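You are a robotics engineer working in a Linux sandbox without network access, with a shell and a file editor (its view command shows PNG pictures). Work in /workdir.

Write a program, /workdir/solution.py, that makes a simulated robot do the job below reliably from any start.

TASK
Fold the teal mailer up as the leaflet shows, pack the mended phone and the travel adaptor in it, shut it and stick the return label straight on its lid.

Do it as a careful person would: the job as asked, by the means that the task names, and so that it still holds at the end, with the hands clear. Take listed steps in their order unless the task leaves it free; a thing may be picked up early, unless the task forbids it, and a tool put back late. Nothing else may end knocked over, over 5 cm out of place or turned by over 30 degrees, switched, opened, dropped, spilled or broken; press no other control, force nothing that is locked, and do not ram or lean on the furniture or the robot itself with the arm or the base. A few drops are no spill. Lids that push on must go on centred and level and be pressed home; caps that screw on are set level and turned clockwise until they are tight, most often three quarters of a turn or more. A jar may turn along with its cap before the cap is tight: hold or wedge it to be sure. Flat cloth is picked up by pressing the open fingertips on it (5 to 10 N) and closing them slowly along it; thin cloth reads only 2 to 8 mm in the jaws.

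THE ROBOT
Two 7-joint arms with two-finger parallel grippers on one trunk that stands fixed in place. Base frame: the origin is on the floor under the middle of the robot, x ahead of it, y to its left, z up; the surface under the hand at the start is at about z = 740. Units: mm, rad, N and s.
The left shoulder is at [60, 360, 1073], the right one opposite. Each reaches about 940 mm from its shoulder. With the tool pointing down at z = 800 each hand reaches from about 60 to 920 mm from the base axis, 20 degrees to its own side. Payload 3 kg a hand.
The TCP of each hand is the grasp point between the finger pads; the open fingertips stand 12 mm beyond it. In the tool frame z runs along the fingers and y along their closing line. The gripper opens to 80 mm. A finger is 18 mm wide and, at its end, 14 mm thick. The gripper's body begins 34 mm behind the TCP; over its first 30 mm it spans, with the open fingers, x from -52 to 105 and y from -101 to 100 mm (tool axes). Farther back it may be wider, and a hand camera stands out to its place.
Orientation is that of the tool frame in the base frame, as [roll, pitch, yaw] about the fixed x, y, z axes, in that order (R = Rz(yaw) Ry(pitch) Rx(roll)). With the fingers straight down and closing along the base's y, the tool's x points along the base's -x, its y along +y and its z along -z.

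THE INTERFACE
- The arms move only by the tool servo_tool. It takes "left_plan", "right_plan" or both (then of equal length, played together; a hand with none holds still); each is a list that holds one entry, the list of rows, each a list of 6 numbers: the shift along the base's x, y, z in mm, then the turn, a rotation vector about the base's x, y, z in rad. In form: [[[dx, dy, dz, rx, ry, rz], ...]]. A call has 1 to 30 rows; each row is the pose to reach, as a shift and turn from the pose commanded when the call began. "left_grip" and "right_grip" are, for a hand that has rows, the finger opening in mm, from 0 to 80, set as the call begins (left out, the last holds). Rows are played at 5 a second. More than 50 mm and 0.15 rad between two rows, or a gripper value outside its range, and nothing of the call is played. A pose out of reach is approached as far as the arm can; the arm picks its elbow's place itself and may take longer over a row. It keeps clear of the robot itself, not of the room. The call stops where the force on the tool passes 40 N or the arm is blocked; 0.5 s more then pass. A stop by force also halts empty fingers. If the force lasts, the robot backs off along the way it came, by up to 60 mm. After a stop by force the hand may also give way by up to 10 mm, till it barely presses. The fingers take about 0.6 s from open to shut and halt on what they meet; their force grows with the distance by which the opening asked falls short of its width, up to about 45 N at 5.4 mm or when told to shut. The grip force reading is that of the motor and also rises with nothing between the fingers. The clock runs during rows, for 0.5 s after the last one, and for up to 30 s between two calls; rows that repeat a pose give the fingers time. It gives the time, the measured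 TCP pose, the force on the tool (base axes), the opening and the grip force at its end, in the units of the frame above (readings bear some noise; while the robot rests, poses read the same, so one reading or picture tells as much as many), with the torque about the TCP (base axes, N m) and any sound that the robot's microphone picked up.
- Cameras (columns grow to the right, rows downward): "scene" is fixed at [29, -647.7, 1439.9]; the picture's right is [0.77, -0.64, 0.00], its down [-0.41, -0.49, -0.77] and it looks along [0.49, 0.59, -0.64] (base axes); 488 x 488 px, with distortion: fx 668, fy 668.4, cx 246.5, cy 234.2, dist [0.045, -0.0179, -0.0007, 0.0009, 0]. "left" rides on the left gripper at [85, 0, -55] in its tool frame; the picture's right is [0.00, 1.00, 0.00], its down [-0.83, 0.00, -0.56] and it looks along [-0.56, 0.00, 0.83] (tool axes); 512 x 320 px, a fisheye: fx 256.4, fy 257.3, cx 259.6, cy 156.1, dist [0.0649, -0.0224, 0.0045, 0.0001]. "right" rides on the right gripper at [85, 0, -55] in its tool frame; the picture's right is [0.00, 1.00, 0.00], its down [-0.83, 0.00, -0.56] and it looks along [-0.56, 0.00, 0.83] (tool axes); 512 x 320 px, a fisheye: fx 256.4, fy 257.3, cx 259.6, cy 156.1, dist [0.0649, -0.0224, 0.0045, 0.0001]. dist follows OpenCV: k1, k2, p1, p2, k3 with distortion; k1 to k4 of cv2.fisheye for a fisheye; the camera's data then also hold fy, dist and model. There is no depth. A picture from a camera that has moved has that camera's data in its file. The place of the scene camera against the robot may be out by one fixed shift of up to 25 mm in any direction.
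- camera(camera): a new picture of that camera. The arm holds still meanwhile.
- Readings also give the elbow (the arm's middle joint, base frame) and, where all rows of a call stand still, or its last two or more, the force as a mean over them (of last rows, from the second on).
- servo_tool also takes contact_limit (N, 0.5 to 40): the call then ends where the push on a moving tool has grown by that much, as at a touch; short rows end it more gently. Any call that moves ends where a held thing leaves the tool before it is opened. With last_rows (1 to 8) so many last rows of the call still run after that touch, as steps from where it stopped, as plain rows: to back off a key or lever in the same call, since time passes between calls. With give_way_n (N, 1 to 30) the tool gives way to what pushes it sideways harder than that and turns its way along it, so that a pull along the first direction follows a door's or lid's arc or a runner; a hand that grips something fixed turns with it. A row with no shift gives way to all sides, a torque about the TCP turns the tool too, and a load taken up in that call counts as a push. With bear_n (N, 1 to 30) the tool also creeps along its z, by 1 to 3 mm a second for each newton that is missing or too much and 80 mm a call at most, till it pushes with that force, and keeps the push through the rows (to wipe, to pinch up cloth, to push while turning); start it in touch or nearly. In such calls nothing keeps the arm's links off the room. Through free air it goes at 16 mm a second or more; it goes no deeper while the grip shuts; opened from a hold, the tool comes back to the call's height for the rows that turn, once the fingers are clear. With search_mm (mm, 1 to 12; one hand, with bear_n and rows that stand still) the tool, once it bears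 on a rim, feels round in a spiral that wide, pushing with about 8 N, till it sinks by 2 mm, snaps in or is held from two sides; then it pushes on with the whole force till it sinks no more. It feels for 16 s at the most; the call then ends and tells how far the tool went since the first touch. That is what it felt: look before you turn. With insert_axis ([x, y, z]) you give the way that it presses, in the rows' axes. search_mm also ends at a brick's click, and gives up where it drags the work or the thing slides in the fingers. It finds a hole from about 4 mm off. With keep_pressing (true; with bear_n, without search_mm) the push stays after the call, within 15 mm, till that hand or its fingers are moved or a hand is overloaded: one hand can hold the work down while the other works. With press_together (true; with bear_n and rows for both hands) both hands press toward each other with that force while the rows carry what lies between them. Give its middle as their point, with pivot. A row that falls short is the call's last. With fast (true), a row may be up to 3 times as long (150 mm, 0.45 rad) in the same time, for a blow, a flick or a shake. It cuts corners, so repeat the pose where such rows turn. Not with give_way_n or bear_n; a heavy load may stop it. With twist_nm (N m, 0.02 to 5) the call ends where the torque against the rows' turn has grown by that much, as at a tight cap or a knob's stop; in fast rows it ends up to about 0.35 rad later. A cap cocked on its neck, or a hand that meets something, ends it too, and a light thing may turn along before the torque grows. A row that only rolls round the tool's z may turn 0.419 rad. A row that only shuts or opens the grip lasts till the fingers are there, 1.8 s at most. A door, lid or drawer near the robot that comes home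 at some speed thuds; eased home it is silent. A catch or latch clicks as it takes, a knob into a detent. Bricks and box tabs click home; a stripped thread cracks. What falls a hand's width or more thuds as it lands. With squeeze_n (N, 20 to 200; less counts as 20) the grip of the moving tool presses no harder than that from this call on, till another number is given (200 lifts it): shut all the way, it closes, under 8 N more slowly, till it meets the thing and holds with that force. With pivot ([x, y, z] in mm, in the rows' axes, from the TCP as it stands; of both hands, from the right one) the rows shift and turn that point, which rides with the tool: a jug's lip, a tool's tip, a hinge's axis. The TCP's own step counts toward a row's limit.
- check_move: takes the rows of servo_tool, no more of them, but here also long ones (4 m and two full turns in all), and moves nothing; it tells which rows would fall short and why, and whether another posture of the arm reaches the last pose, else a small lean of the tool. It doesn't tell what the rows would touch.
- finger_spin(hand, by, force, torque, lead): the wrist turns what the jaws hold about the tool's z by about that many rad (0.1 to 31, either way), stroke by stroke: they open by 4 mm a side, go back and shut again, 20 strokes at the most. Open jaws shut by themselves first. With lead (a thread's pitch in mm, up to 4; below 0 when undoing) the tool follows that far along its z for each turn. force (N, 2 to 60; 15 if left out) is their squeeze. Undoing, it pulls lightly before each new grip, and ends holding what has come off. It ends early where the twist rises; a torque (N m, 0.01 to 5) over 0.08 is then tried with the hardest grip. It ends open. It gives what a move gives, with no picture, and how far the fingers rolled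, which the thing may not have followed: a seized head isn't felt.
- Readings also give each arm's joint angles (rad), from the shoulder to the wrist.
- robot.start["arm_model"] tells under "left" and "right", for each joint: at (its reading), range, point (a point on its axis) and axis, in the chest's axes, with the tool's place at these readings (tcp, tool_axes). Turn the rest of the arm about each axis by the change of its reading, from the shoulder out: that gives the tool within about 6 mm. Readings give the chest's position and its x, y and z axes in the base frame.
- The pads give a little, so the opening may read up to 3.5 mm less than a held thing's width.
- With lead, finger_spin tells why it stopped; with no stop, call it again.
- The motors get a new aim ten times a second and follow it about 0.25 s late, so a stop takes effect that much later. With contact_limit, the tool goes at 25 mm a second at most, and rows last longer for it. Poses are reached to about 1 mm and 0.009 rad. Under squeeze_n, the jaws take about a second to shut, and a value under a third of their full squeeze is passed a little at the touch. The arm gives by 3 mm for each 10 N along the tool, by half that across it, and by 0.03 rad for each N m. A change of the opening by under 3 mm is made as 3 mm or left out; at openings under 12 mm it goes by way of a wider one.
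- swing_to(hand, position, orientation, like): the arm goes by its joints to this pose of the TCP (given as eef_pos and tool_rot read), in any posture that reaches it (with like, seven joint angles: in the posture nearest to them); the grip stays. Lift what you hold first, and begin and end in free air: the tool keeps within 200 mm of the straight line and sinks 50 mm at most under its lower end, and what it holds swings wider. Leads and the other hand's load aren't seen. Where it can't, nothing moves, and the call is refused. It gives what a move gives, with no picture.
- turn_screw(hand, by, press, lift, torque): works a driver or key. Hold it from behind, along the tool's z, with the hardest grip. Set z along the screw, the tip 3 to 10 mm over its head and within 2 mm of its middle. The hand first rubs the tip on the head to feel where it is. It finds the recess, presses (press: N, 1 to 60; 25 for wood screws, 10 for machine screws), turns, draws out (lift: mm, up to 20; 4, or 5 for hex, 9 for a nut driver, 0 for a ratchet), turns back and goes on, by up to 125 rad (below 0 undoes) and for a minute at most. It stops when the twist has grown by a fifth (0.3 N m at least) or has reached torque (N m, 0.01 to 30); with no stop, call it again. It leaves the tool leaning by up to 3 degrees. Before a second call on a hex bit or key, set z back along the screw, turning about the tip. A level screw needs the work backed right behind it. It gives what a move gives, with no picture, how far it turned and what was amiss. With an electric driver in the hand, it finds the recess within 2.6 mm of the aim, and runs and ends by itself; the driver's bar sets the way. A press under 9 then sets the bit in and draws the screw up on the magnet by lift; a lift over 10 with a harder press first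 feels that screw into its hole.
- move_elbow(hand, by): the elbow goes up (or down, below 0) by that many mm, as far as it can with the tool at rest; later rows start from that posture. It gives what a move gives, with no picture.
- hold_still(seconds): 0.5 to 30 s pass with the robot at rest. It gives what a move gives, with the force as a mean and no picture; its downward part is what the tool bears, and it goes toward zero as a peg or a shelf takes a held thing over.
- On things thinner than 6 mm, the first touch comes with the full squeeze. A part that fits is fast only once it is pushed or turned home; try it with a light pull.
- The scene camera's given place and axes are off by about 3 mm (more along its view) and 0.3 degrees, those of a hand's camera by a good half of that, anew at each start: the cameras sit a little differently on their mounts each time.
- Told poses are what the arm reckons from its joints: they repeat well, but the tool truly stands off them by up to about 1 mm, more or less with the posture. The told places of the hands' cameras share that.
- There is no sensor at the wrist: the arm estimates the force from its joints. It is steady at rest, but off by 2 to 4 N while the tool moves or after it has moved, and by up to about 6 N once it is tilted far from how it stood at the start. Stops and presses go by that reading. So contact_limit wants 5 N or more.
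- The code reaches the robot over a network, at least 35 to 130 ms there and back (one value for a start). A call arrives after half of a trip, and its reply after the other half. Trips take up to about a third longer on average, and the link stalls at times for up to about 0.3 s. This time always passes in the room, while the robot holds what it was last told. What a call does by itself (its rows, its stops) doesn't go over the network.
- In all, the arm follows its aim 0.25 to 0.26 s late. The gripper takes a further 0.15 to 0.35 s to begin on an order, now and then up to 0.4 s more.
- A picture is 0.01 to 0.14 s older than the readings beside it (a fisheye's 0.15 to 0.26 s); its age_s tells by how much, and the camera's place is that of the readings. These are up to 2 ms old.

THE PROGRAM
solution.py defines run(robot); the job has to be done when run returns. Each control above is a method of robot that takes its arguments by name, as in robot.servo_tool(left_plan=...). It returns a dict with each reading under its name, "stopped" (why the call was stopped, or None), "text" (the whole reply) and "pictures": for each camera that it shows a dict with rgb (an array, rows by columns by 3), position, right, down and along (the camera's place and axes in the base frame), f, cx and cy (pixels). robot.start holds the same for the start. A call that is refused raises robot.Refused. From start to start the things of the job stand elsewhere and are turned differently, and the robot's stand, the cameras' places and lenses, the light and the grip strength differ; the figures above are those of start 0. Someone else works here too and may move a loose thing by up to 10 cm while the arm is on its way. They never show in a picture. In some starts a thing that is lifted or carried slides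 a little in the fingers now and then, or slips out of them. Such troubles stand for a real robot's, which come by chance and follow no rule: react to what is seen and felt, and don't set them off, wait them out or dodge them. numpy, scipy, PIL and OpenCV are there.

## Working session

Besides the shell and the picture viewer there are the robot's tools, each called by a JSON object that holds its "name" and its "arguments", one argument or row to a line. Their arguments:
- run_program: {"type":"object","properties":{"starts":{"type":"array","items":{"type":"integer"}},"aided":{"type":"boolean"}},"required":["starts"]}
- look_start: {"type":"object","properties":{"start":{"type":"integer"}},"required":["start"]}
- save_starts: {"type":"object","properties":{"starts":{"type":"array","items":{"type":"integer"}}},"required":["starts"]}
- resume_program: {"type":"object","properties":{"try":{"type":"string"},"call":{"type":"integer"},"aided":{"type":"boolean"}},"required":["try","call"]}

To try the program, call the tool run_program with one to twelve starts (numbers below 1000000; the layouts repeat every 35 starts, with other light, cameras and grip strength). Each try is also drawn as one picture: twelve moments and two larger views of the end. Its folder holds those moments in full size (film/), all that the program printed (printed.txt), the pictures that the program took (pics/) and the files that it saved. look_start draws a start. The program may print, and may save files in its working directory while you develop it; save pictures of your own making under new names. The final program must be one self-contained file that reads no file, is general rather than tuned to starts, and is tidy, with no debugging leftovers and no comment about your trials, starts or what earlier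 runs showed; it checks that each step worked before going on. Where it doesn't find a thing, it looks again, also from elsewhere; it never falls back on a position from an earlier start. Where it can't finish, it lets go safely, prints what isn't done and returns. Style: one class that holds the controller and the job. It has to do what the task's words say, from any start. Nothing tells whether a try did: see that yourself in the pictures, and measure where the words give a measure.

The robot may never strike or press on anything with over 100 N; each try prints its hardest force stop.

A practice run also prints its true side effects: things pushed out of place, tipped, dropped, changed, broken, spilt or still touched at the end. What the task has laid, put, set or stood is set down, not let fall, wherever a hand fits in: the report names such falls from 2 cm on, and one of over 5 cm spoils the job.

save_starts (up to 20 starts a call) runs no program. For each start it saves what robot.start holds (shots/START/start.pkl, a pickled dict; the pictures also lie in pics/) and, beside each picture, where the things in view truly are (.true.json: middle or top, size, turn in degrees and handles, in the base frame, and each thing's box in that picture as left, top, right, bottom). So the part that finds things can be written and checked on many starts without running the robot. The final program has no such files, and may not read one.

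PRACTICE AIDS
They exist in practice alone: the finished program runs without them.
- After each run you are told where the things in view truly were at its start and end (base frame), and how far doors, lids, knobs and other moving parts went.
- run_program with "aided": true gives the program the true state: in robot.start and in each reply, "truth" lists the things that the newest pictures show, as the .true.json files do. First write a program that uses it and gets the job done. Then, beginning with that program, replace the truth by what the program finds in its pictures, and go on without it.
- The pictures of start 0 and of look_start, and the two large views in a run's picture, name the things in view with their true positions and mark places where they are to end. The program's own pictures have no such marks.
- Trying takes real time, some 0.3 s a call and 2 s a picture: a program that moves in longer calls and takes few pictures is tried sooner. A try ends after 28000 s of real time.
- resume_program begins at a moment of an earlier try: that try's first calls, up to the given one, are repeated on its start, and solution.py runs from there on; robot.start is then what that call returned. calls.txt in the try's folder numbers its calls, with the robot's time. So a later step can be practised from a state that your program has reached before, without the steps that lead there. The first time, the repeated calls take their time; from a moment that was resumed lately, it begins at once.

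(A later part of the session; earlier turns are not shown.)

```bash
cd /workdir && cat src/d_scene.py
```

```text
    # ---------------------------------------------------------------- the table

    def look_down(self, places, tilt=22, height=1110):
        """Pictures from high above; places gives x, y and the camera's azimuth for each hand."""
        poses = {}
        for hand, (x, y, azimuth) in places.items():
            shoulder = vec(60, -360 * SIDE[hand])
            out = vec(x, y) - shoulder
            poses[hand] = at(*shoulder + out * min(1, 670 / norm(out)), height) @ tool(azimuth, tilt)
            self.rise(hand, 950)
        self.go(poses, dict.fromkeys(places, 80), frame=np.eye(4))
        return [self.picture(hand) for hand in places]

    def overview(self, x=500, y=20):
        return self.look_down({hand: (x, y - side * 220, 180) for hand, side in SIDE.items()})

    def locate_blank(self):
        """Looks for the flat blank from above it, then from other places."""
        x, y, _ = apply(self.box, vec(0, 42, 0))
        for place in ((np.clip(x - 40, 440, 620), np.clip(y, -60, 160)), (500, 20), (600, 60)):
            pose = self.find_blank(self.overview(*place))
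            if pose is not None:
                self.box = pose
                return
        raise Trouble('the blank is not to be seen')

    def survey(self):
        """Finds everything on the table and tunes the cameras."""
        self.box = at(540, 20, self.TABLE)
        self.locate_blank()
        x, y, _ = apply(self.box, vec(0, 42, 0))
        x, views = np.clip(x, 480, 620), []
        for places in ({'left': (x, y + 50, 100), 'right': (600, min(y - 400, -300), 260)},
                       {'left': (x - 40, y + 20, 180), 'right': (470, min(y - 400, -300), 180)},
                       {'left': (x, y - 20, 250), 'right': (470, min(y - 450, -350), 180)},
                       {'left': (470, max(y + 450, 400), 180), 'right': (x, y + 20, 110)},
                       {'left': (600, max(y + 400, 400), 100), 'right': (x, y - 50, 260)}):
            views += self.look_down(places, 20, 1080)
        self.calibrate(views)
        views += self.overview()
        self.map_table(views)

    def map_table(self, views):
        """Finds the table's ends, the loose things, and how much room there is toward the back."""
        x, y = self.grid[:, 0, 0], self.grid[0, :, 1]
        plain = np.nan_to_num(self.chart(views, 'bright', 0) + 2 * self.chart(views, 'orange', 0))

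        def step_in(values, places, low, high):
            change = np.convolve(values, (1, 1, 0, -1, -1), 'same')
            peak = np.argmax(change * (places > low) * (places < high))
            weights = np.maximum(change[peak - 2:peak + 3], 0) ** 2
            return np.average(places[peak - 2:peak + 3], weights=weights + 1e-9)

        self.edge = step_in(np.percentile(plain[:, np.abs(y) < 420], 60, axis=1), x, 260, 560)
        self.end = step_in(-np.median(plain[np.abs(x - self.edge - 220) < 200], 0), y, 380, 740)
        self.top = (self.grid[..., 0] > self.edge + 6) & (self.grid[..., 1] < self.end - 6)
        self.room = np.where(self.grid[..., 0] < 900, 99.0, 0)
        for name in ('label', 'phone', 'adaptor'):
            self.things[name] = self.seek(name, views)
        known = self.distance_from(self.occupied(list(self.things), blank=True)) < 24
        busy = np.fmin.reduce([self.chart([view], 'busy', 0) for view in views])
        blocked = ~(busy < 0.012) & ~known & (y < self.end - 24) & (x > self.edge + 300)[:, None]
        blocked = cv2.morphologyEx(blocked.astype(np.uint8), cv2.MORPH_OPEN,
                                   np.ones((1, 6), np.uint8))
        blocked = np.maximum.accumulate(blocked) > 0
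        self.room = self.distance_from(blocked) - self.distance_from(~blocked)

    def footprint(self, name):
        """The pose and half sizes of the rectangle that a thing takes; the label's is its feeder's."""
        if name == 'label':
            return self.things[name] @ at(y=39), vec(60, 72)
        return self.things[name], THINGS[name][0]

    def occupied(self, names, blank=False):
        mask = np.zeros(self.grid.shape[:2], np.uint8)
        for face in self.mailer_faces(self.box, self.folds) if blank else ():
            cells = (face[:, :2] - self.grid[0, 0]) / self.CELL
            cv2.fillPoly(mask, [cells[:, ::-1].round().astype(np.int32)], 1)
        for name in names:
            mask |= gap(self.grid, *self.footprint(name)) < 0
        return mask > 0

    def distance_from(self, mask):
        return cv2.distanceTransform((~mask).astype(np.uint8), cv2.DIST_L2, 5) * self.CELL

    def clearance(self, points, names):
        """How far points are from the named things and from what stands at the back."""
        cells = np.moveaxis((points - self.grid[0, 0]) / self.CELL, -1, 0)
        return np.min([map_coordinates(self.room, cells, order=1, mode='nearest')]
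                      + [gap(points, *self.footprint(name)) for name in names], 0)

    def spot(self, name, views):
        """Where a loose thing lies on the table in these views, or None."""
        within = self.room > 0
        if name != 'label':
            others = [other for other in self.things if other != name]
            within &= self.top & (self.distance_from(self.occupied(others)) > 3)
        return self.find_thing(name, views, within=within)

    def seek(self, name, views):
        """Finds a loose thing in the views, or else in new ones from other places."""
        hand = 'right' if name == 'label' else 'left'
        for x, y in ((560, 300), (680, 250), (460, 420), (680, 450), (560, 100), (None, None)):
            pose = self.spot(name, views)
            if pose is not None:
                return pose
            if x is not None:
                self.reach(hand, [at(x, -SIDE[hand] * y, 1060) @ tool(180, 20)], 80, frame=np.eye(4))
                views = [self.picture(hand)]
        raise Trouble(f'the {name} is not to be seen')

    # ---------------------------------------------------------------- the phone and the adaptor

    def best_grip(self, name, grips, onward):
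        """Of grips (in a thing's frame), the one with the most room for fingers, hand and arm."""
        others = [other for other in ('phone', 'adaptor') if other != name and other in self.things]
        half = self.width_of(name) / 2

        def worth(grip):
            pose = self.things[name] @ grip
            fingers = apply(pose, raised(loop(rect(-10, 10, -half - 26, half + 26)), 0))[:, :2]
            body = apply(pose, raised(loop(HAND), -34))[:, :2]
            return (min(self.clearance(fingers, others).min(), 10) / 10
                    + min(self.clearance(body, ['label']).min(), 0) / 100
                    + self.posture_for('left', [pose @ at(z=-150), pose] + onward(grip))[1])

        return max(grips, key=worth)

    @staticmethod
    def width_of(name):
        return 2 * THINGS[name][0][0] + 2

    def pick(self, name, grips, onward):
        """Takes a thing with the left hand and lifts it; gives the grip in the thing's frame.

        onward(grip) is the way that the hand is to go with it.
        """
        hand, world = 'left', np.eye(4)
        for _ in range(6):
            grip = self.best_grip(name, grips, onward)
            pose = self.things[name] @ grip
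            self.reach(hand, [at(z=110) @ pose, pose, at(z=80) @ pose] + onward(grip), 80,
                       frame=world)
            for above in (110, 32):
                self.move(hand, at(z=above) @ self.things[name] @ grip, frame=world)
                views = [self.picture(hand)]
                seen = self.fit_thing(name, views, self.things[name])
                if seen is None:
                    self.things[name] = self.seek(name, views)
                    break
                self.things[name] = seen
            else:
                pose = self.things[name] @ grip
                self.move(hand, pose, min(self.width_of(name) + 22, 80), step=6, frame=world,
                          contact_limit=12)
                if not self.last['stopped']:
                    self.jaws(hand, 0)
                    self.lift(hand, 12, step=6)
                    if abs(self.width(hand) - self.width_of(name) + 2) < 6:
                        return grip
                    self.lift(hand, -12, step=6, contact_limit=8)
                self.jaws(hand, 80)
                self.lift(hand, 130)
                self.things[name] = self.seek(name, [self.picture(hand)])
        raise Trouble(f'the {name} could not be gripped')

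    def carry_thing(self, name, grips, onward):
        """Picks a thing up and takes it along its way, anew if it slips out."""
        for _ in range(4):
            grip = self.pick(name, grips, onward)
            way = onward(grip)
            try:
                self.move('left', [at(z=30) @ self.aim['left']] + way[:-1], step=30,
                          frame=np.eye(4), load=True)
                self.move('left', way[-1], step=7, frame=np.eye(4), load=True)
            except Trouble:
                if self.width('left') > 10:
                    raise
            if self.width('left') > 10:
                self.jaws('left', self.width_of(name) + 6, 4)
                self.lift('left', 90)
                return
            self.rise('left', 950)
            self.things[name] = self.seek(name, [self.picture('left')])
        raise Trouble(f'the {name} keeps slipping out')

    def lay_out(self):
        """Chooses where to fold: clear of the feeder, for work from the left and from the right."""
        pose, half = self.footprint('label')
        feeder = apply(pose, loop(rect(-half[0], half[0], -half[1], half[1])))
        self.left_line = max(80, feeder[:, 1].max() + 255)
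        self.right_line = max(140, self.left_line, *(feeder[feeder[:, 0] < 640, 1] + 390))
        self.turn_spot = vec(self.edge + 170, max(self.left_line, 100))

    def work_area(self):
        """The distance of each place on the table from what the folding sweeps."""
        x, y = np.moveaxis(self.grid, -1, 0)
        folding = (x < 630) & (y < max(self.right_line + 235, self.left_line + 345))
        turning = norm(self.grid - self.turn_spot, axis=-1) < 250
        return self.distance_from(folding | turning | (y < self.right_line + 140))

    def park(self, name):
        """Moves a thing out of the way of the folding, if it lies in it."""
        half, work = THINGS[name][0], self.work_area()
        if work[self.occupied([name])].min() > 12:
            return
        others = [other for other in self.things if other != name]
        x, y = np.moveaxis(self.grid, -1, 0)
        rooms = ((work, 20), (self.distance_from(~self.top), 30), (self.room, 70),
                 (self.distance_from(self.occupied([], blank=True)), 25),
                 (self.distance_from(self.occupied(others)), 45))
        ease = np.min([distance - wanted for distance, wanted in rooms], 0)
        ease = np.minimum(ease, 800 - np.hypot(x - 60, y - 360)).astype(np.float32)
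        choices = []
        for yaw, size in ((0, half), (90, half[::-1])):
            least = cv2.erode(ease, np.ones((2 * size / self.CELL + 1).astype(int), np.uint8))
            score = np.minimum(least, 10) + (x + y) / 100
            choices.append((score.max(), flat(*self.grid.reshape(-1, 2)[score.argmax()], yaw)))
        goal = at(z=self.TABLE) @ max(choices, key=lambda choice: choice[0])[1]

        def onward(grip):
            end = min((goal @ rz(a) @ grip for a in (0, 180)), key=lambda end: (
                abs(yaw_of(end) % 360 - 150)
                + abs(yaw_of(end) % 360 - yaw_of(self.things[name] @ grip) % 360) / 2))
            middle = between(self.things[name] @ grip, end, 0.5)
            return [at(z=42) @ middle, at(z=42) @ end, at(z=8) @ end, at(z=0.5) @ end]

        grips = [put((0, along, 5), tool(azimuth)) for azimuth in (90, 270)
                 for along in ((0, -35, 35) if name == 'phone' else (0,))]
        if name == 'adaptor':
            grips += [put((0, 0, 5), tool(azimuth)) for azimuth in (0, 180)]
        self.carry_thing(name, grips, onward)
        self.things[name] = self.seek(name, [self.picture('left')])

    # ---------------------------------------------------------------- bringing the blank

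    @staticmethod
    def nook(x, y, camera, slack, z=0):
        """Shut fingertips standing in an inner corner of the blank's outline."""
        hx, hy = (8.8, 13) if camera % 180 == 0 else (13, 8.8)
        return put((x + np.sign(x) * (hx + slack), y + np.sign(y) * (hy + slack), z), tool(camera))

    def nooks_for(self, poses):
        """Two opposite inner corners by which the hands can slide the blank through the poses."""
        gaps = self.clearance(apply(poses, BLANK[::3]), self.things).min(1)
        if gaps.min() < min(10, gaps[0] - 1):
            return None
        best, widest = None, 130
        for side, (x, y) in product((1, -1), ((-132, 53), (-78, 206))):
            corners = sorted([(side * 132, -53), (side * x, y)],
                             key=lambda corner: -apply(poses[4], vec(*corner))[1])
            plan, tips = {}, []
            for hand, corner in zip(SIDE, corners):
                for camera in sorted((0, 90, 180, 270), key=lambda camera: abs(wrap(
                        yaw_of(poses[4]) + camera - 180 - 10 * SIDE[hand])))[:2]:
                    path = poses @ self.nook(*corner, camera, 6)
                    places = path[:, :2, 3]
                    stretch = norm(places - (60, -360 * SIDE[hand]), axis=1)
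                    if (np.abs(wrap(yaw_of(path) - 180 - 20 * SIDE[hand])).max() < 100
                            and 340 < stretch.min() and stretch.max() < 790
                            and places[:, 0].min() > self.edge + 3
                            and self.clearance(places, self.things).min() > 26
                            and self.clearance(apply(path, loop(HAND, 25)), ['label']).min() > -15
                            and gap(apply(path, loop(HAND, 25)), *self.footprint('label')).min() > 10):
                        plan[hand] = (*corner, camera)
                        tips.append(places)
                        break
            if len(plan) == 2 and (tips[0] - tips[1])[:, 1].min() > widest:
                best, widest = plan, (tips[0] - tips[1])[:, 1].min()
        return best

    def next_stroke(self, goal):
        """The first of the fewest strokes that slide the blank to the goal: nooks and poses."""
        middle = at(y=42)
        start, goal = self.box @ middle, goal @ middle
        target = (*goal[:2, 3], 0)
        places = [target[:2]] + [tuple(self.turn_spot + shift)
                                 for shift in product((-35, 0, 35, 70), (-50, 0, 50))]
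        queue, done = [], set()

        def branch(state, strokes, first):
            for place, rest in product(places + [state[:2]], range(-165, 181, 15)):
                if abs(wrap(rest - state[2])) <= 95 and (*place, rest) != state:
                    away = 0 if (*place, rest) == target else 0.6 + abs(rest) / 60 + (
                        norm(place - self.turn_spot) / 400)
                    heappush(queue, (strokes + away, len(done), strokes, state, (*place, rest), first))

        firsts = []
        branch((*start[:2, 3], wrap(yaw_of(start) - yaw_of(goal))), 1, -1)
        for _ in range(6000):
            if not queue:
                break
            _, _, strokes, a, b, first = heappop(queue)
            if b in done:
                continue
            ends = np.linspace(a, (*b[:2], a[2] + wrap(b[2] - a[2])), 9)
            poses = np.array([at(z=self.TABLE) @ flat(x, y, rest + yaw_of(goal)) @ inv(middle)
                              for x, y, rest in ends])
            plan = self.nooks_for(poses)
            if plan:
                if first < 0:
                    first = len(firsts)
                    firsts.append((plan, poses))
                if b == target:
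                    return firsts[first]
                done.add(b)
                branch(b, strokes + 1, first)
        raise Trouble('there is no room to bring the blank round')

    def slide(self, plan, poses):
        """Slides the blank through the poses between fingertips that stand in two nooks."""
        def tips(slack, z):
            return {hand: self.nook(*corner, slack, z + low[hand]) for hand, corner in plan.items()}

        low = dict.fromkeys(SIDE, 0)
        self.go(tips(7, 120), dict.fromkeys(SIDE, 0))
        self.go(tips(7, 8))
        if not self.measure([self.picture(hand) for hand in SIDE]):
            return
        self.go(tips(7, -0.7), step=2.5)
        low = {hand: self.pose(hand)[2, 3] - self.TABLE - 12 for hand in SIDE}
        self.go(tips(7, 1))
        self.go(tips(1, 1), step=4)
        self.go({hand: poses @ tip for hand, tip in tips(1, 1).items()}, step=20, turn_step=6,
                frame=np.eye(4))
        self.box = poses[-1]
        self.go({hand: [tips(5, 2)[hand], tips(5, 120)[hand]] for hand in SIDE})

    def bring_blank(self):
        """Slides the blank round till its front wall reaches over the table's edge."""
        goal = at(self.edge + 79, self.left_line, self.TABLE) @ rz(-90)
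        self.home('left')
        for _ in range(9):
            self.locate_blank()
            miss = np.abs(step_to(self.box, goal))
            if miss[0] < 4 and miss[1] < 12 and np.degrees(miss[5]) < 2:
                return
            self.slide(*self.next_stroke(goal))
            self.folds = {}
        raise Trouble('the blank does not come to the edge')
```

```bash
cd /workdir && cat src/e_job.py; cat dev.py mk2.py
```

```text
    # ---------------------------------------------------------------- holding the mailer

    def look(self, hand, **doubts):
        """Measures the mailer with a free hand's camera, from that hand's side.

        Folds that have just been made are given as (likely angle, doubt); side_ is that side.
        """
        doubts = {name.replace('side_', hand + '_').replace('_', ' '): value
                  for name, value in doubts.items()}
        self.folds.update({name: angle for name, (angle, _) in doubts.items()})
        for place in (at(115, 15, 240), at(130, 50, 280)):
            self.reach(hand, [mirror(place @ tool(0, 8), SIDE[hand])], 80)
            if self.measure([self.picture(hand)], {name: d for name, (_, d) in doubts.items()}):
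                return
        raise Trouble('the mailer does not look as it should')

    def demand(self, name, low, high):
        if not low <= self.folds[name] <= high:
            raise Trouble(f'the {name} panel stands at {self.folds[name]:.0f} degrees')

    def check_pinch(self, hand, low=1.2, high=5.5):
        if not low < self.width(hand) < high:
            raise Trouble(f'the {hand} hand has missed the card')

    def pin(self, hand, pose, force):
        """Presses the card onto the table with shut fingertips."""
        self.reach(hand, [at(z=9) @ pose], 0)
        free = self.force(hand)[2]
        self.move(hand, at(z=-1.5) @ pose, step=3)
        deeper = np.clip((force - self.force(hand)[2] + free) / 3, 0, 5)
        self.move(hand, at(z=-1.5 - deeper) @ pose, step=1.5)

    @staticmethod
    def on_front(x, angle, up, camera=0, lean=0):
        """A grip on the front wall at that angle, x toward the left and up from its crease."""
        return (at(0, -51.5, 1.5) @ rz(180) @ rx(angle) @ at(x, up) @ rx(-90) @ ry(lean)
                @ tool(camera))

    def front_grip(self, hand, x, lean, up=46, angle=90):
        return mirror(self.on_front(x, angle, up, lean=lean), -SIDE[hand])

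    def hold_front(self, hand, grip, opening, then=()):
        """Pinches the front wall from above; a wide opening also gathers it when it leans out."""
        wide = at(y=-14 * (opening > 50)) @ grip
        self.reach(hand, [at(z=50) @ wide, grip, *then], opening)
        self.move(hand, at(z=-4) @ wide, step=20)
        self.move(hand, [at(z=-2) @ wide, at(z=-1) @ grip], 0, step=5, hold=2)
        self.check_pinch(hand)
        self.folds['front'] = 90

    def release(self, hand, opening):
        """Opens from a hard pinch. Card can cling to a pad then; a second pinch frees it."""
        for grip in (14, 0, opening):
            self.jaws(hand, grip)

    def let_go(self, hand):
        self.release(hand, 30)
        self.move(hand, [at(0, -8, 30) @ self.here(hand), at(0, -40, 70) @ self.here(hand)])

    def shift_to(self, x, y):
        """The motion, in its own frame, that sets the mailer square at a place."""
        return inv(self.box) @ at(x, y, self.TABLE) @ rz(-90)

    def drag(self, hand, y):
        shift = self.shift_to(530, y)
        self.move(hand, shift @ self.here(hand), step=20, load=True)
        self.box = self.box @ shift

    @staticmethod
    def prod(hand, x, y, z, front=0, out=0):
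        """Fingertips at a point on that hand's side, leaning to the front and outward."""
        return mirror(put((x, y, z), ry(out) @ rx(front) @ tool(270)), SIDE[hand])

    # ---------------------------------------------------------------- folding

    def fold_front(self):
        """Takes the front wall where it reaches over the edge and creases it."""
        hand = 'right'

        def grip(angle):
            return self.on_front(-50, angle, 47, 180)

        def under(out, z):
            return put((50, -114 - out, 1.5 + z), at(*-grip(50)[:3, 3]) @ grip(50), (0, 22, -10))

        self.pin('left', put((-70, 10, 0), tool(0, 30), (-9, 0, 12)), 16)
        self.reach(hand, [under(45, 60), under(45, -7), grip(50), grip(115)], 44)
        self.move(hand, [under(45, -7), under(2, -7)], step=20)
        self.move(hand, grip(50), step=10)
        self.jaws(hand, 0)
        self.check_pinch(hand)
        self.home('left')
        self.move(hand, [grip(a) for a in range(49, 125, 5)], turn_step=6)
        self.move(hand, [grip(a) for a in range(120, 79, -10)])
        self.move(hand, at(y=50) @ grip(80))
        self.box = self.box @ at(y=50)
        self.move(hand, [grip(73), grip(66)])
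        self.release(hand, 30)
        self.withdraw(hand, 60)
        self.look(hand, front=(56, 12))
        self.demand('front', 35, 90)

    def fold_back(self):
        """Tips the base up about the back wall's crease while the lid stays on the table."""
        hand, other = 'right', 'left'

        def grip(tip, angle, y=0, z=-2):
            return (at(0, y + 51.5, z + 1.5) @ rx(-tip) @ at(0, -51.5, -1.5)
                    @ self.front_grip(hand, 64, 20, angle=angle))

        swing = [grip(*way) for way in ((10, 84, 2), (20, 78, 2), (32, 68, 3), (45, 57, 3),
                                        (58, 46, 4), (70, 36, 4), (82, 26, 4), (95, 15, 4),
                                        (108, 5, 4))]
        press = [grip(*way) for way in ((118, 1, 14), (128, 0, 22), (139, 0, 29))]
        shift = self.shift_to(max(self.edge - 30, 430), self.left_line)
        self.hold_front(hand, self.front_grip(hand, 64, 20, angle=88), 66,
                        shift @ np.array([grip(0, 84)] + swing + press))
        self.move(hand, shift @ grip(0, 84, 0, 0), step=25, load=True)
        self.box = self.box @ shift
        self.pin(other, mirror(put((45, 195, 0), rx(-12) @ tool(0, -20), (9, 0, 12)), -1), 20)
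        self.move(hand, swing, step=12, turn_step=6, load=True)
        self.lift(other, 20)
        self.move(other, [at(*way) @ self.here(other) for way in ((-60, 30, 10), (-140, 30, 100))])
        self.home(other)
        self.move(hand, press, step=12, turn_step=6, load=True)
        self.last = self.robot.hold_still(seconds=9)
        self.box = self.box @ at(y=25)
        down = [grip(tip, 90 - 0.75 * tip, 0, 8) for tip in range(72, -1, -12)]
        self.move(hand, [grip(130, 4), grip(115, 12), grip(100, 20), grip(85, 29, 0, 3)] + down[:4],
                  step=20, load=True)
        shift = self.shift_to(530, self.left_line)
        self.move(hand, shift @ np.array(down[4:] + [grip(0, 91, 0, -1)]), step=25, load=True)
        self.box = self.box @ shift
        self.look(other, back=(69, 10), lid=(0, 8))
        self.demand('back', 50, 95)

    def fold_ears(self, hand):
        """Turns both ears of a side in, and pushes them on till they stay."""
        def pinch(end, angle):
            crease = at(0, 51.5 * end, 1.5) @ rx(-2 * (end > 0)) @ at(84.9) @ rz(-end * angle)
            attitude = ry(36) @ tool(0) if end > 0 else ry(3) @ tool(180)
            return mirror(crease @ put((34, 0, 30), attitude), SIDE[hand])

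        def push(end, x, z=28):
            return self.prod(hand, x, 3 + 24 * end, z, 12, 20)

        for end, above, opening in ((-1, at(z=55), 30), (1, at(SIDE[hand] * 55, 0, 40), 46)):
            self.reach(hand, [above @ pinch(end, 0)] + [pinch(end, a) for a in (0, 45, 90)]
                       + [push(end, 41)], opening)
            self.move(hand, pinch(end, 0), step=15)
            self.jaws(hand, 0)
            self.check_pinch(hand)
            self.move(hand, [pinch(end, angle) for angle in range(10, 91, 10)], turn_step=6)
            self.release(hand, 26)
            self.move(hand, [push(end, 72), push(end, 41)], step=8, hold=25)
            self.move(hand, [push(end, 74), push(end, 90, 85)], step=20)
        self.folds.update({hand + ' front ear': 83, hand + ' back ear': 82})

    def left_ears(self):
        self.fold_ears('left')
        self.hold_front('left', self.front_grip('left', 58, 17), 40)
        self.let_go('right')

    def right_ears(self):
        self.rise('right', 950)
        self.drag('left', self.right_line)
        self.look('right')
        self.fold_ears('right')

    def raise_side(self, hand):
        """Lifts the mailer a little, slips the fingers under its side flap and creases it up."""
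        other, held = OTHER[hand], self.here(OTHER[hand])

        def tips(*ways):
            return [mirror(put(way, rx(40) @ tool(90)), SIDE[hand]) for way in ways]

        self.reach(hand, tips((208, -70, 70), (205, -20, 30), (131, -30, 98)), 0, 900)
        self.go({hand: tips((208, -70, 32)), other: at(0, 15, 62) @ held}, step=15)
        self.move(hand, tips((208, -15, 30), (206, -15, 42)), step=15)
        self.go({hand: tips((203, -30, 48)), other: held}, step=15)
        self.move(hand, tips((195, -30, 58), (179, -30, 74), (157, -30, 90), (131, -30, 98),
                             (104, -30, 98)), step=15, hold=20)
        self.move(hand, tips((131, -30, 98), (165, -30, 80), (175, -85, 80), (175, -85, 150)),
                  step=25)
        self.check_pinch(other)
        self.look(hand, side_outer=(45, 10))
        self.demand(hand + ' outer', 28, 80)

    def raise_right(self):
        self.raise_side('right')

    def clamp_left(self):
        """Gathers the front and back walls upright in the left jaws and presses the mailer down."""
        hand, bear = 'left', dict(bear_n=20, insert_axis=[0, 0, -1])

        def wedge(angle, roll):
            corner = apply(at(-88, 51.5, 1.5) @ rx(angle - 90), vec(0, -38, 50.8))
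            return put(corner, rx(-roll) @ mirror(ry(78) @ tool(180), -1), (-9, -45, 0))

        self.hold_front('right', self.front_grip('right', 35, 0), 40)
        self.let_go(hand)
        self.look(hand)
        self.reach(hand, [at(-50, 0, 8) @ wedge(64, 16), at(z=8) @ wedge(64, 16), wedge(90, 0)], 62)
        self.move(hand, at(z=7) @ wedge(64, 16), step=15)
        self.move(hand, [wedge(a, 16) for a in range(64, 91, 2)] + [wedge(90, 0)],
                  step=3, turn_step=3, hold=3, **bear)
        self.move(hand, at(0, 3, -1.5) @ self.here(hand), 46, hold=6, keep_pressing=True, **bear)
        self.let_go('right')
        self.look('right', back=(89, 4))
        self.demand('back', 82, 97)

    def roll_side(self, hand):
        """Rolls a side flap over the ears and down inside them."""
        def push(x, z, out):
            return self.prod(hand, x, -10, z, 4, out)

        def curl(x, z, out):
            return push(x, z, out) @ at(y=-27 * SIDE[hand])

        over = [curl(*way) for way in ((71, 93, 25), (63, 79, 25), (57, 68, 23), (52, 56, 15),
                                       (50, 42, 7))] + [self.prod(hand, 76, -10, 28)]
        self.reach(hand, [push(225, 45, 35), push(135, 97, 22)] + over, 0)
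        self.move(hand, [push(195, 55, 35), push(165, 80, 28), push(135, 95, 22), push(112, 95, 22)],
                  step=15)
        self.jaws(hand, 40)
        self.clicked = False
        self.move(hand, over, step=6, turn_step=4)
        self.move(hand, self.prod(hand, 82, -10, 27), 24, step=2, hold=3)
        self.pinch_wall(hand)

    def pinch_wall(self, hand):
        """Squeezes a side wall flat. Its tab scrapes over the base, so that can take several goes."""
        for _ in range(6):
            self.move(hand, self.prod(hand, 84.5, -10, 23), step=2, hold=1)
            self.jaws(hand, 0, 4)
            if self.width(hand) < 11.5:
                break
            self.jaws(hand, 26)
        self.check_pinch(hand, 6, 14)

    def seat_tab(self, hand):
        """Presses a wall's tab home with the palm; jaws that just fit keep it over its slot."""
        def press(z, grip=None, step=1.5):
            with suppress(Trouble):
                self.move(hand, self.prod(hand, 84.5, -10, z), grip, step=step, hold=4)

        for opening, step in ((9.5, 8), (9.2, 10), (8.5, 11), (9.8, 12), (7.5, 12), (6, 12)):
            press(23, 14)
            press(13)
            press(21, step=3)
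            press(21, opening)
            press(11)
            if not self.clicked:
                press(-6, step=step)
                press(12)
            press(23, 16, 3)
            if self.clicked:
                self.lift(hand, 69, 30)
                self.folds.update({f'{hand} {name}': 90 for name in
                                   ('outer', 'top', 'inner', 'front ear', 'back ear')}, back=90)
                return
            self.pinch_wall(hand)
        raise Trouble(f'the {hand} tab does not click home')

    def ease_clamp(self):
        """Lets the front and back walls lean out a little, so that the side wall fits between."""
        height = self.pose('left')[2, 3] + 2.3
        self.lift('left', max(self.force('left')[2], 0) / 3, hold=2)
        for _ in range(2):
            self.lift('left', height - self.pose('left')[2, 3], hold=2)
        self.aim['left'] = self.pose('left')

    def roll_right(self):
        self.roll_side('right')
        self.ease_clamp()
        self.seat_tab('right')
        clamp = self.here('left')
        self.move('left', at(0, -3, 3) @ clamp, 58, hold=3)
        self.move('left', [at(-30, -3, 12) @ clamp, at(-60, -3, 60) @ clamp])
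        self.home('left')
        self.look('right', side_outer=(90, 8), side_inner=(90, 8))
        self.demand('right outer', 84, 96)

    def raise_left(self):
        self.hold_front('right', self.front_grip('right', 58, 17, 50), 40)
        self.drag('right', self.left_line)
        self.raise_side('left')

    def roll_left(self):
        self.roll_side('left')
        self.seat_tab('left')
        self.look('left', side_outer=(90, 8), side_inner=(90, 8))
        self.demand('left outer', 84, 96)

    # ---------------------------------------------------------------- packing

    def open_lid(self):
        """Bends the lid back with the hand's body, to make room for packing."""
        def tips(*ways):
            return [put((-40, y, z), ry(-8) @ tool(180)) for y, z in ways]

        self.reach('left', tips((-62, 76), (10, 76), (10, 28)), 0)
        self.move('left', tips((-20, 76), (10, 70), (10, 28)), step=10, hold=20)
        self.move('left', tips((10, 70), (-10, 110)), step=15)
        self.look('left', lid=(-44, 10))
        self.demand('lid', -80, -25)

    def pack(self, name, grips, way, base):
        """Carries a thing into the box and sees that it lies there, base above the table."""
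        way = [at(-170, 0, 50) @ way[0], at(z=60) @ way[0]] + way
        self.carry_thing(name, grips, lambda grip: list(self.box @ np.array(way)))
        self.look('left', lid=(-46, 10))
        self.reach('left', [at(-70, -10, 170) @ tool(180, 5)], 80)
        seen = self.find_thing(name, [self.picture('left')], base,
                               gap(self.grid, self.box, vec(80, 50)) < 0)
        if seen is None:
            raise Trouble(f'the {name} is not to be seen in the box')
        self.things[name] = seen

    def pack_phone(self):
        grip = put((-47, 0, 6), ry(-12) @ tool(180))
        self.pack('phone', [rz(a) @ grip for a in (90, 270)],
                  [put((x, 0, z), ry(4) @ tool(180)) for x, z in ((-72, 88), (-50, 74), (-50, 37))], 3)
< truncated lines 324-387 >
...and, grip, step=10)
        self.jaws(hand, 0)
        self.check_pinch(hand, 6, 14)
        self.square_wing('right')

    def fold_flap(self):
        hand = 'right'

        def grip(lid, flap, up=45):
            return (self.lid(lid) @ at(25, 99.6) @ rx(flap) @ at(y=up) @ rx(-90) @ ry(20) @ tool(0))

        bend = [grip(-20 - 0.4 * flap, flap) for flap in range(0, 121, 15)]
        self.reach(hand, [grip(-18, 8, 90), grip(-18, 8)] + bend, 64)
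        self.move(hand, grip(-20, 4), step=15)
        self.jaws(hand, 0)
        self.check_pinch(hand)
        self.move(hand, bend[1:], step=12, turn_step=5, hold=35)
        self.move(hand, [grip(-55, 98), grip(-35, 64)], step=12, turn_step=5)
        self.release(hand, 40)
        self.withdraw(hand, 45)

    def shut_lid(self):
        """Takes lid and flap as a gable between open jaws, steers the flap in and presses home."""
        hand = 'right'

        def finger(point, lean, offset):
            return put(point, rx(lean) @ ry(8) @ tool(0), (0, offset, 12))

        def on_flap(lid, flap, up, off):
            return apply(self.lid(lid) @ at(15, 99.6) @ rx(flap), vec(0, up, -1.5 - off))

        def sweep(lid, flap, off=0):
            over = lid + flap > 90
            return finger(on_flap(lid, flap, 49 - 11 * over, off), 0, 45 - 12 * over)

        def gable(lid, lean, opening=38, flap=119):
            a = np.radians(lid - lean)
            b = np.radians(180 - flap) - a
            depth = (38 - 1.5 / np.cos(a) - 1.5 / np.cos(b)) / (np.tan(a) + np.tan(b))
            return finger(on_flap(lid, flap, depth / np.cos(b) + 1.5 * np.tan(b), 0), lean,
                          opening / 2)

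        def press(lid, opening=62):
            return finger(apply(self.lid(lid), vec(15, 68, -1.5)), 30, -opening / 2)

        self.move(hand, at(z=40) @ sweep(-35, 66, 8), 64)
        self.move(hand, [sweep(-35, 66, 8), sweep(-26, 78), sweep(-18, 90)], step=8)
        self.move(hand, [sweep(-20, 105), sweep(-25, 115)], step=6)
        self.move(hand, [gable(-12, -8, 64, 118), gable(0, -12, 64)], step=5)
        for opening in (50, 38):
            self.move(hand, gable(0, -12, opening), opening, step=3, hold=2)
        self.jaws('left', 28)
        self.move('left', [at(*way) @ self.here('left') for way in ((0, -10, 32), (-70, -50, 60))],
                  step=20)
        self.home('left')
        for lids in ((10, 20, 30), (40, 50), (56, 62)):
            self.move(hand, [gable(lid, max(lid - 30, lid / 2 - 12)) for lid in lids],
                      step=8, turn_step=4)
        self.move(hand, press(65, 50), 50, step=3)
        self.move(hand, press(70), 62, step=3)
        self.move(hand, [press(78), press(86)], step=4)
        self.move(hand, press(91), step=1.5)
        self.move(hand, press(96), step=1, hold=40)
        self.lift(hand, 60)
        self.folds['flap'] = 88
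        self.look(hand, lid=(90, 8))
        self.demand('lid', 85, 97)

    # ---------------------------------------------------------------- the label

    @staticmethod
    def on_label(bend, opening=0, out=2, z=0, tilt=0):
        """A pinch on the label's near left corner, in the frame of the label lying flat.

        Its near third is bent up by bend, and the rest is tilted up about its far edge.
        """
        tab = 21.3 + out
        return put((-36, 32 - 42.7 * cosd(tilt) - tab * cosd(bend),
                    z + 42.7 * sind(tilt) + tab * sind(bend)), rx(42) @ tool(0), (0, opening / 2, 1))

    def take_label(self):
        """Bends the label's free corner up, pinches it and twists it off the liner."""
        hand, pinch = 'right', self.on_label
        for _ in range(4):
            self.reach(hand, [self.things['label'] @ at(10, -80, 200) @ tool(270, 10)], 80,
                       frame=np.eye(4))
            self.things['label'] = self.seek('label', [self.picture(hand)])
            frame = self.things['label'] @ at(z=THINGS['label'][2])
            self.reach(hand, [pinch(0, 26, 30, 40), pinch(0, 26, 24, -5), pinch(45)], 26, frame=frame)
            seen = self.fit_thing('label', [self.picture(hand)], self.things['label'])
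            if seen is not None and norm(step_to(seen, self.things['label'])[:2]) < 4:
                break
        self.move(hand, [pinch(0, 26, 24, -5), pinch(0, 26, 0, -5)], step=10, frame=frame)
        self.move(hand, [pinch(bend, 26, bend / 30) for bend in (0, 15, 30, 43)], step=3, frame=frame)
        free = self.force(hand)
        self.move(hand, pinch(45, 12, 1), 12, step=3, frame=frame)
        self.move(hand, pinch(48), 0, step=2, hold=4, frame=frame)
        middle = at(*pinch(48)[:3, 3])
        for twist in (3, 3, 4, 5, 3, 6, 4, 7):
            for y, z in ((-5, 2), (-3, 8), (-3, 14)):
                self.move(hand, at(0, y, z) @ middle @ ry(twist) @ inv(middle) @ pinch(48),
                          step=2, turn_step=2, hold=3, frame=frame)
                if z > 2 and norm(self.force(hand) - free) > 6.5:
                    break
            else:
                self.move(hand, at(0, -10, 60) @ pinch(48), step=15, frame=frame)
                return
            self.move(hand, at(0, 1, -1) @ pinch(48), step=3, frame=frame)
        raise Trouble('the label does not come off')

    def label_offset(self, place):
        """How the label that is being laid lies against its place, as the left camera sees it."""
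        outline = raised(loop(rect(-44, 44, -10, 32), 3), 0)
        x, share, _ = self.fit(
            [self.picture('left')],
            lambda x: [apply(place @ flat(*x[:3]) @ at(y=32) @ rx(-12 - x[3]) @ at(y=-32), outline)],
            (6, 6, 8, 4), 'bright', (12, 9, 6, 4, 3, 3))
        if share < 0.3:
            raise Trouble('the label is not in the hand')
        return flat(*x[:3])

    def stick_label(self):
        """Lays the label on the lid, tacks it with the left hand and presses all of it on."""
        hand, other = 'right', 'left'

        def lay(*tilts):
            return [self.on_label(48, tilt=tilt) for tilt in tilts]

        def tack(x, y, z):
            return put((x, y, z), rx(-30) @ tool(90), (9, 0, 12))

        place = frame = self.box @ at(20, 1, 64.5)
        self.reach(hand, [at(z=50) @ lay(52)[0], *lay(0)], frame=frame)
        self.reach(other, [at(35, 110, 150) @ tool(270, 34)], 80, frame=place)
        for last in (False, False, True):
            self.move(hand, at(z=6) @ lay(52)[0], step=15, frame=frame)
            self.move(hand, lay(52, 40, 30, 20, 10), step=4, frame=frame)
            offset = self.label_offset(place)
            if last or (norm(offset[:2, 3]) < 3.5 and abs(yaw_of(offset)) < 1.5):
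                break
            self.move(hand, lay(30, 52), step=8, frame=frame)
            frame = place @ inv(offset) @ inv(place) @ frame
        self.move(hand, lay(4), step=4, frame=frame)
        self.move(other, at(-130, 110, 170) @ tool(270, 10), frame=place)
        self.reach(other, [tack(-110, 90, 70), tack(-20, 40, 30), tack(-20, 24, 0)], 0, frame=place)
        self.move(other, [tack(-20, 40, 30), tack(-20, 24, 8)], step=15, frame=place)
        self.move(other, tack(-20, 24, -3), step=2, hold=3, frame=place)
        self.move(hand, self.on_label(48, 8, 4, 1, 4), 8, step=2, hold=3, frame=frame)
        self.move(hand, self.on_label(48, 8, 22, 1, 4), step=3, frame=frame)
        clear = self.on_label(48, 8, 60, 1, 4)
        self.move(hand, [clear, at(150, -20, 30) @ clear], frame=frame)
        self.home(hand)
        self.lift(other, 30)
        self.move(other, put((0, 0, 12), tool(90)), step=20, frame=place)
        for y, way in ((21, 1), (0, -1), (-21, 1)):
            for x in (-29 * way, 0, 29 * way):
                self.move(other, put((x, y, 5), tool(90)), step=12, frame=place)
                self.move(other, put((x, y, y / 25 - 4), tool(90)), step=2.5, hold=1, frame=place)
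                self.lift(other, 9)
        self.look(other, lid=(90, 8))
        self.demand('lid', 85, 97)
        self.reach(other, [at(-10, 0, 170) @ tool(180, 10)])
        base = at(20, 1, 64.5 - THINGS['label'][2])
        seen = self.fit_thing('label', [self.picture(other)], self.box @ base)
        if seen is None or abs(yaw_of(inv(self.box) @ seen)) > 5:
            raise Trouble('the label does not lie straight on the lid')
        self.home(other)

    def clear_table(self):
        self.lay_out()
        for name in sorted(('phone', 'adaptor'), key=lambda name: -self.things[name][0, 3]):
            self.park(name)

    STEPS = ['survey', 'clear_table', 'bring_blank', 'fold_front', 'fold_back', 'left_ears',
             'right_ears', 'raise_right', 'clamp_left', 'roll_right', 'raise_left', 'roll_left',
             'open_lid', 'pack_phone', 'pack_adaptor', 'left_wing', 'right_wing', 'hold_side',
             'fold_flap', 'shut_lid', 'take_label', 'stick_label']

import pickle,base64,traceback,os,time
np.set_printoptions(precision=1,suppress=True,linewidth=200)
LONG={'front':'front wall','back':'back wall','lid':'lid','flap':'tuck flap'}
for _h in SIDE: LONG.update({_h+' front ear':_h+' front ear',_h+' back ear':_h+' back ear',_h+' wing':_h+' lid wing',_h+' outer':_h+' outer wall',_h+' top':_h+' wall top',_h+' inner':_h+' inner wall'})
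TRUE={'phone':'mended phone','adaptor':'travel adaptor','label':'return label'}
class Spy:
    def __init__(s,r,job): s.r=r; s.job=job; s.start=r.start; s.Refused=r.Refused
    def __getattr__(s,name):
        def call(**kw):
            j=s.job
            try: out=getattr(s.r,name)(**kw)
            except s.Refused as e: j.log('refused',name,str(e)[:80]); raise
            j.n+=1
            for t in out.get('truth') or []: j.th[t['name']]=dict(t,n=j.n)
            ex=[l[:200] for l in out['text'].split('\n') if l and not l.startswith(('left_','right_','chest','clock','left joints allow','right joints allow','stops so'))]
            if name!='camera':
                if ex: j.log('#',ex)
                j.calls.append((j.n,name,{h:(j.box,out[h+'_eef_pos'],out[h+'_tool_rot'],out[h+'_ft_force'],out[h+'_width']) for h in SIDE if h+'_plan' in kw or kw.get('hand')==h},sys._getframe(1).f_back and [f.name+':'+str(f.lineno) for f in traceback.extract_stack() if f.name not in('go','move','call','run','jaws','lift')][-2:]))
            return out
        return call
import sys
class Dev(MailerJob):
    def log(s,*a): print(f'[{s.n}]',*a,file=LOGF,flush=True)
    def view_of(s,hand,picture):
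        v=super().view_of(hand,picture); v.raw=(hand,picture,s.last and {k:x for k,x in s.last.items() if k not in('pictures','truth','text')}); v.n=s.n; return v
    def keep(s,kind,views,**kw):
        pickle.dump(dict(kind=kind,step=s.step,views=[v.raw for v in views],box=s.box,folds=dict(s.folds),mount=dict(s.mount),truth=dict(s.th),things=dict(s.things),**kw),open(f'see_{s.n:03d}_{kind}.pkl','wb'))
    def err(s,P,name):
        t=s.th.get(name)
        if P is None or not t: return 'none'
        T=at(*t['centre'][:2],740)@rz(t['yaw']); d=inv(T)@P; m={'mended phone':180,'travel adaptor':90}.get(name,360)
        return '(%.1f %.1f %.1f)'%(*d[:2,3],(yaw_of(d)+m/2)%m-m/2)+('' if t['n']>=s.n-1 else 'old')
    def fit(s,*a,**k):
        r=super().fit(*a,**k); s.share=r[1]; return r
    def measure(s,views,doubts=None):
        s.keep('measure',views,doubts=doubts); e0=s.err(s.box,'teal mailer'); ok=super().measure(views,doubts); o=[]
        for n,l in LONG.items():
            t=s.th.get('teal mailer '+l)
            if t and t['n']>=s.n-1 and (abs(t['now']-s.folds.get(n,0))>4 or n in(doubts or {})): o.append(f"{n}={s.folds.get(n,0):.0f}/{t['now']:.0f}")
        s.log('measure',ok,f'{s.share:.2f}',e0,'->',s.err(s.box,'teal mailer'),*o); return ok
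    def find_blank(s,views):
        p=super().find_blank(views); s.log('blank',f'{s.share:.2f}',s.err(p,'teal mailer'),None if p is None else (p[:2,3],round(yaw_of(p)))); return p
    def calibrate(s,views):
        s.keep('calibrate',views); super().calibrate(views); s.log('calibrated',f'{s.share:.2f}',s.err(s.box,'teal mailer'),*[m[:3,3] for m in s.mount.values()])
    def map_table(s,views):
        s.keep('map',views); super().map_table(views); s.log('edge %.0f end %.0f'%(s.edge,s.end))
    def fit_thing(s,name,views,pose):
        if len(views)==1: s.keep(name,views,pose=pose)
        p=super().fit_thing(name,views,pose); s.log(name,f'{s.share:.2f}',s.err(p,TRUE[name]),pose[:2,3]); return p
    def label_offset(s,place):
        p=super().label_offset(place); s.log('label offset',f'{s.share:.2f}',p[:2,3],round(yaw_of(p),1),s.err(place@p,'return label')); return p
    def A(s,tag,cam='scene'):
        s.robot.camera(camera=cam); o=[]
        for n,l in LONG.items():
            t=s.th.get('teal mailer '+l)
            if t and t['n']==s.n and abs(t['now'])>3: o.append(''.join(w[0] for w in n.split()).replace('f','F' if n=='front' else 'K' if n=='flap' else 'f')+'=%.1f'%t['now'])
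        s.log(tag,*o,s.err(s.box,'teal mailer'),*[f"{h[0]}{apply(inv(s.box),apply(s.pose(h),vec(0,0,12)))} F{norm(s.force(h)):.0f} w{s.width(h):.0f}" for h in SIDE])
    def posture_for(s,hand,path):
        r=super().posture_for(hand,path)
        if r[1]<0.75 and sys._getframe(1).f_code.co_name=='reach': s.log('posture',hand,round(r[1],2))
        return r
def run(robot):
    global LOGF; LOGF=open('log.txt','w'); j=Dev(robot); j.n=0; j.th={}; j.calls=[]
    if STATE: j.__dict__.update(pickle.loads(base64.b64decode(STATE)))
    j.robot=Spy(robot,j); j.calls=[]; j.last=robot.start; j.aim={h:j.pose(h) for h in SIDE} if FIRST=="experiment" else j.aim; S=j.STEPS; t0=time.time()
    try:
        for k in range(S.index(FIRST),len(S)+1):
            j.step=S[k] if k<len(S) else 'end'
            pickle.dump({n:v for n,v in j.__dict__.items() if n not in('robot','last','grid','calls')},open(j.step+'.pkl','wb'))
            if k>S.index(LAST): print('DONE'); break
            j.log('==',j.step,round(j.last['clock']),round(time.time()-t0)); getattr(j,j.step)()
    except Trouble as e:
        print('TROUBLE',j.step,j.n,e,[f'{f.name}:{f.lineno}' for f in traceback.extract_tb(e.__traceback__)][1:4])
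        for c in('scene','left','right'): j.robot.camera(camera=c)
    finally: pickle.dump(j.calls,open('calls.pkl','wb'))
"""python3 mk2.py first last [run_folder [pklname]] : dev build"""
import sys,glob,pickle,base64,zlib
first,last=sys.argv[1:3]; src=''.join(open(f).read() for f in sorted(glob.glob('src/*.py'))); state=None
if len(sys.argv)>3:
    d=glob.glob(f'runs/*{sys.argv[3]}')[0]; raw=open(f'{d}/{sys.argv[4] if len(sys.argv)>4 else first}.pkl','rb').read()
    state=base64.b64encode(zlib.compress(raw)).decode(); print('resume',d.split('/')[1],'call',pickle.loads(raw)['n'],len(state))
open('solution.py','w').write(src+open('dev.py').read().replace('base64.b64decode(STATE)','__import__("zlib").decompress(base64.b64decode(STATE))')+f'\nFIRST,LAST={first!r},{last!r}\nSTATE={state!r}\n')
```

```bash
cd /workdir && sed -n 318,392p src/e_job.py; cat lg.sh sm.py cl.py ed.py; cat trace.py; ls runs | tail -20
```

```text
        self.things[name] = seen

    def pack_phone(self):
        grip = put((-47, 0, 6), ry(-12) @ tool(180))
        self.pack('phone', [rz(a) @ grip for a in (90, 270)],
                  [put((x, 0, z), ry(4) @ tool(180)) for x, z in ((-72, 88), (-50, 74), (-50, 37))], 3)

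    def pack_adaptor(self):
        self.pack('adaptor', [put((0, 0, 13), tool(a)) for a in range(0, 360, 90)],
                  [put((-35, 11, z), tool(180)) for z in (85, 50, 33)], 19)

    # ---------------------------------------------------------------- shutting

    @staticmethod
    def lid(angle):
        """The lid's frame (y up the lid, z out of its inside), 0 upright and 90 shut."""
        return at(0, 51.5, 64.5) @ rx(90 + angle)

    def fold_wing(self, hand, leaning):
        """Sweeps a wing over with one finger from behind and squeezes it onto the lid."""
        crease = at(76.9, 58) @ rz(-90)
        attitude = self.lid(-4) @ crease @ rz(18) @ rx(-90) @ tool(180)
        attitude[:3, 3] = 0
        finger = (0, np.sign(attitude[:3, 1] @ self.lid(-4)[:3, 2]) * 35, 12)

        def tip(angle, out, ahead):
            return mirror(put(apply(self.lid(angle) @ crease, vec(0, out, ahead)), attitude, finger),
                          SIDE[hand])

        path = [tip(leaning, 75, -16), tip(leaning, 33, -16), tip((leaning - 4) / 2, 33, -5)]
        path += [tip(-4, *way) for way in ((33, 5), (24, 22), (8, 32), (-8, 33), (-22, 30))]
        self.reach(hand, path, 56)
        self.move(hand, path[1:4], step=12)
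        self.move(hand, path[4:], step=8)
        self.move(hand, tip(-4, -22, 33), 0, hold=40)
        self.jaws(hand, 64)
        self.withdraw(hand, 70)
        self.folds.update({hand + ' wing': 100, 'lid': -22})

    def square_wing(self, hand):
        """Pinches a wing square to the lid."""
        pinch = self.prod(hand, 77, 52, 133, 12)
        self.reach(hand, [at(0, -8, 40) @ pinch, pinch], 44)
        self.move(hand, pinch, step=15)
        self.move(hand, pinch, 0, hold=3)
        self.check_pinch(hand)
        self.jaws(hand, 44)
        self.move(hand, at(0, -8, 40) @ pinch, step=15)
        self.folds[hand + ' wing'] = 90

    def left_wing(self):
        self.fold_wing('left', -52)
        self.square_wing('left')

    def right_wing(self):
        self.let_go('right')
        self.home('right')
        self.look('left', lid=(-24, 10))
        self.hold_front('left', self.front_grip('left', 35, 0, 53), 36)
        self.fold_wing('right', -35)

    def hold_side(self):
        """Changes to a hold on the left wall, out of the way of the lid and its flap."""
        hand = 'left'
        self.home('right')
        self.let_go(hand)
        self.look(hand, lid=(-22, 10))
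        grip = self.prod(hand, 85, -24, 42, 25)
        self.reach(hand, [at(z=45) @ grip, grip], 28)
        self.move(hand, grip, step=10)
        self.jaws(hand, 0)
        self.check_pinch(hand, 6, 14)
        self.square_wing('right')

    def fold_flap(self):
cat runs/$1*/log.txt | sed 's/ [lr][fb]e=[0-9.]*//g; s/ [lr]w=[-0-9.]*//g; s/  */ /g; s/; the commanded pose is now the measured one//; s/(the readings are from after the stop)//' | cut -c1-170
"""sm.py run : summary of a batch"""
import sys,glob,re
for d in sorted(glob.glob(f'runs/{sys.argv[1]}*'),key=lambda d:int(d.split('start')[1])):
    L=open(d+'/log.txt').read().split('\n'); p=open(d+'/printed.txt').read().strip().split('\n')
    st=[re.sub(r'.*\[(\d+)\].*?(\d+) N.*',r'\1:\2N',l) for l in L if 'passed its limit' in l]
    print(d[5:],[l for l in L if '==' in l][-1],' '.join(st),'|',' / '.join(p[-3:])[-230:])
"""cl.py run a b : calls"""
import sys,glob,pickle,numpy as np
from scipy.spatial.transform import Rotation as R
np.set_printoptions(precision=1,suppress=True,linewidth=200)
d=glob.glob(f'runs/*{sys.argv[1]}*')[0]; a,b=int(sys.argv[2]),int(sys.argv[3])
for n,name,hs,where in pickle.load(open(d+'/calls.pkl','rb')):
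    if a<=n<=b:
        for h,(box,p,r,f,w) in hs.items():
            M=R.from_euler('xyz',r).as_matrix(); tip=np.array(p)+M[:,2]*12
            q=np.linalg.inv(box)@np.r_[tip,1]
            print(n,name[:5],h[0],q[:3].round(1),'F',(box[:3,:3].T@f).round(0),'w',w,where[-1] if where else '')
"""helpers for editing src"""
import glob
def rep(a,b,n=1):
    hits=[(p,open(p).read()) for p in glob.glob('src/*.py')+['dev.py']]; hits=[(p,s) for p,s in hits if a in s]
    assert sum(s.count(a) for p,s in hits)==n,(a[:60],[(p,s.count(a)) for p,s in hits])
    for p,s in hits: open(p,'w').write(s.replace(a,b))
def cut(a,b,new):
    """replace from a up to (not including) b"""
    hits=[(p,open(p).read()) for p in glob.glob('src/*.py')+['dev.py']]; hits=[(p,s) for p,s in hits if a in s]
    assert len(hits)==1 and hits[0][1].count(a)==1,(a,len(hits)); p,s=hits[0]; i=s.index(a); j=len(s) if b is None else s.index(b,i+1); open(p,'w').write(s[:i]+new+s[j:])

def traced(hand,cams):
    def move(s,h,path,grip=None,**k):
        try: MailerJob.move(s,h,path,grip,**k)
        finally:
            for c in cams: s.robot.camera(camera=c)
            g=lambda n: s.th.get('teal mailer '+n,{'now':0,'n':0}); O,T,I=[g(hand+' '+n)['now'] for n in('outer wall','wall top','inner wall')]
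            old=lambda n: '%.1f'%g(n)['now']+'?'*(s.n-g(n)['n']>=len(cams))
            s.log(h[0],apply(inv(s.box),apply(s.pose(h),vec(0,0,12))),f"w{s.width(h):.0f}",(s.box[:3,:3].T@s.force(h)).round(),f"{O} {T} {I} tab={88.3+63*cosd(O)+6.8*cosd(O+T)+63*cosd(O+T+I):.1f} F{old('front wall')} B{old('back wall')}",s.err(s.box,'teal mailer'))
    Dev.move=move
113_start2
114_start2
115_start2
116_start2
117_start2
118_start2
119_start0
119_start14
119_start17
119_start18
119_start19
119_start23
119_start27
119_start33
119_start4
119_start7
119_start8
119_start9
120_start33
121_start33
```

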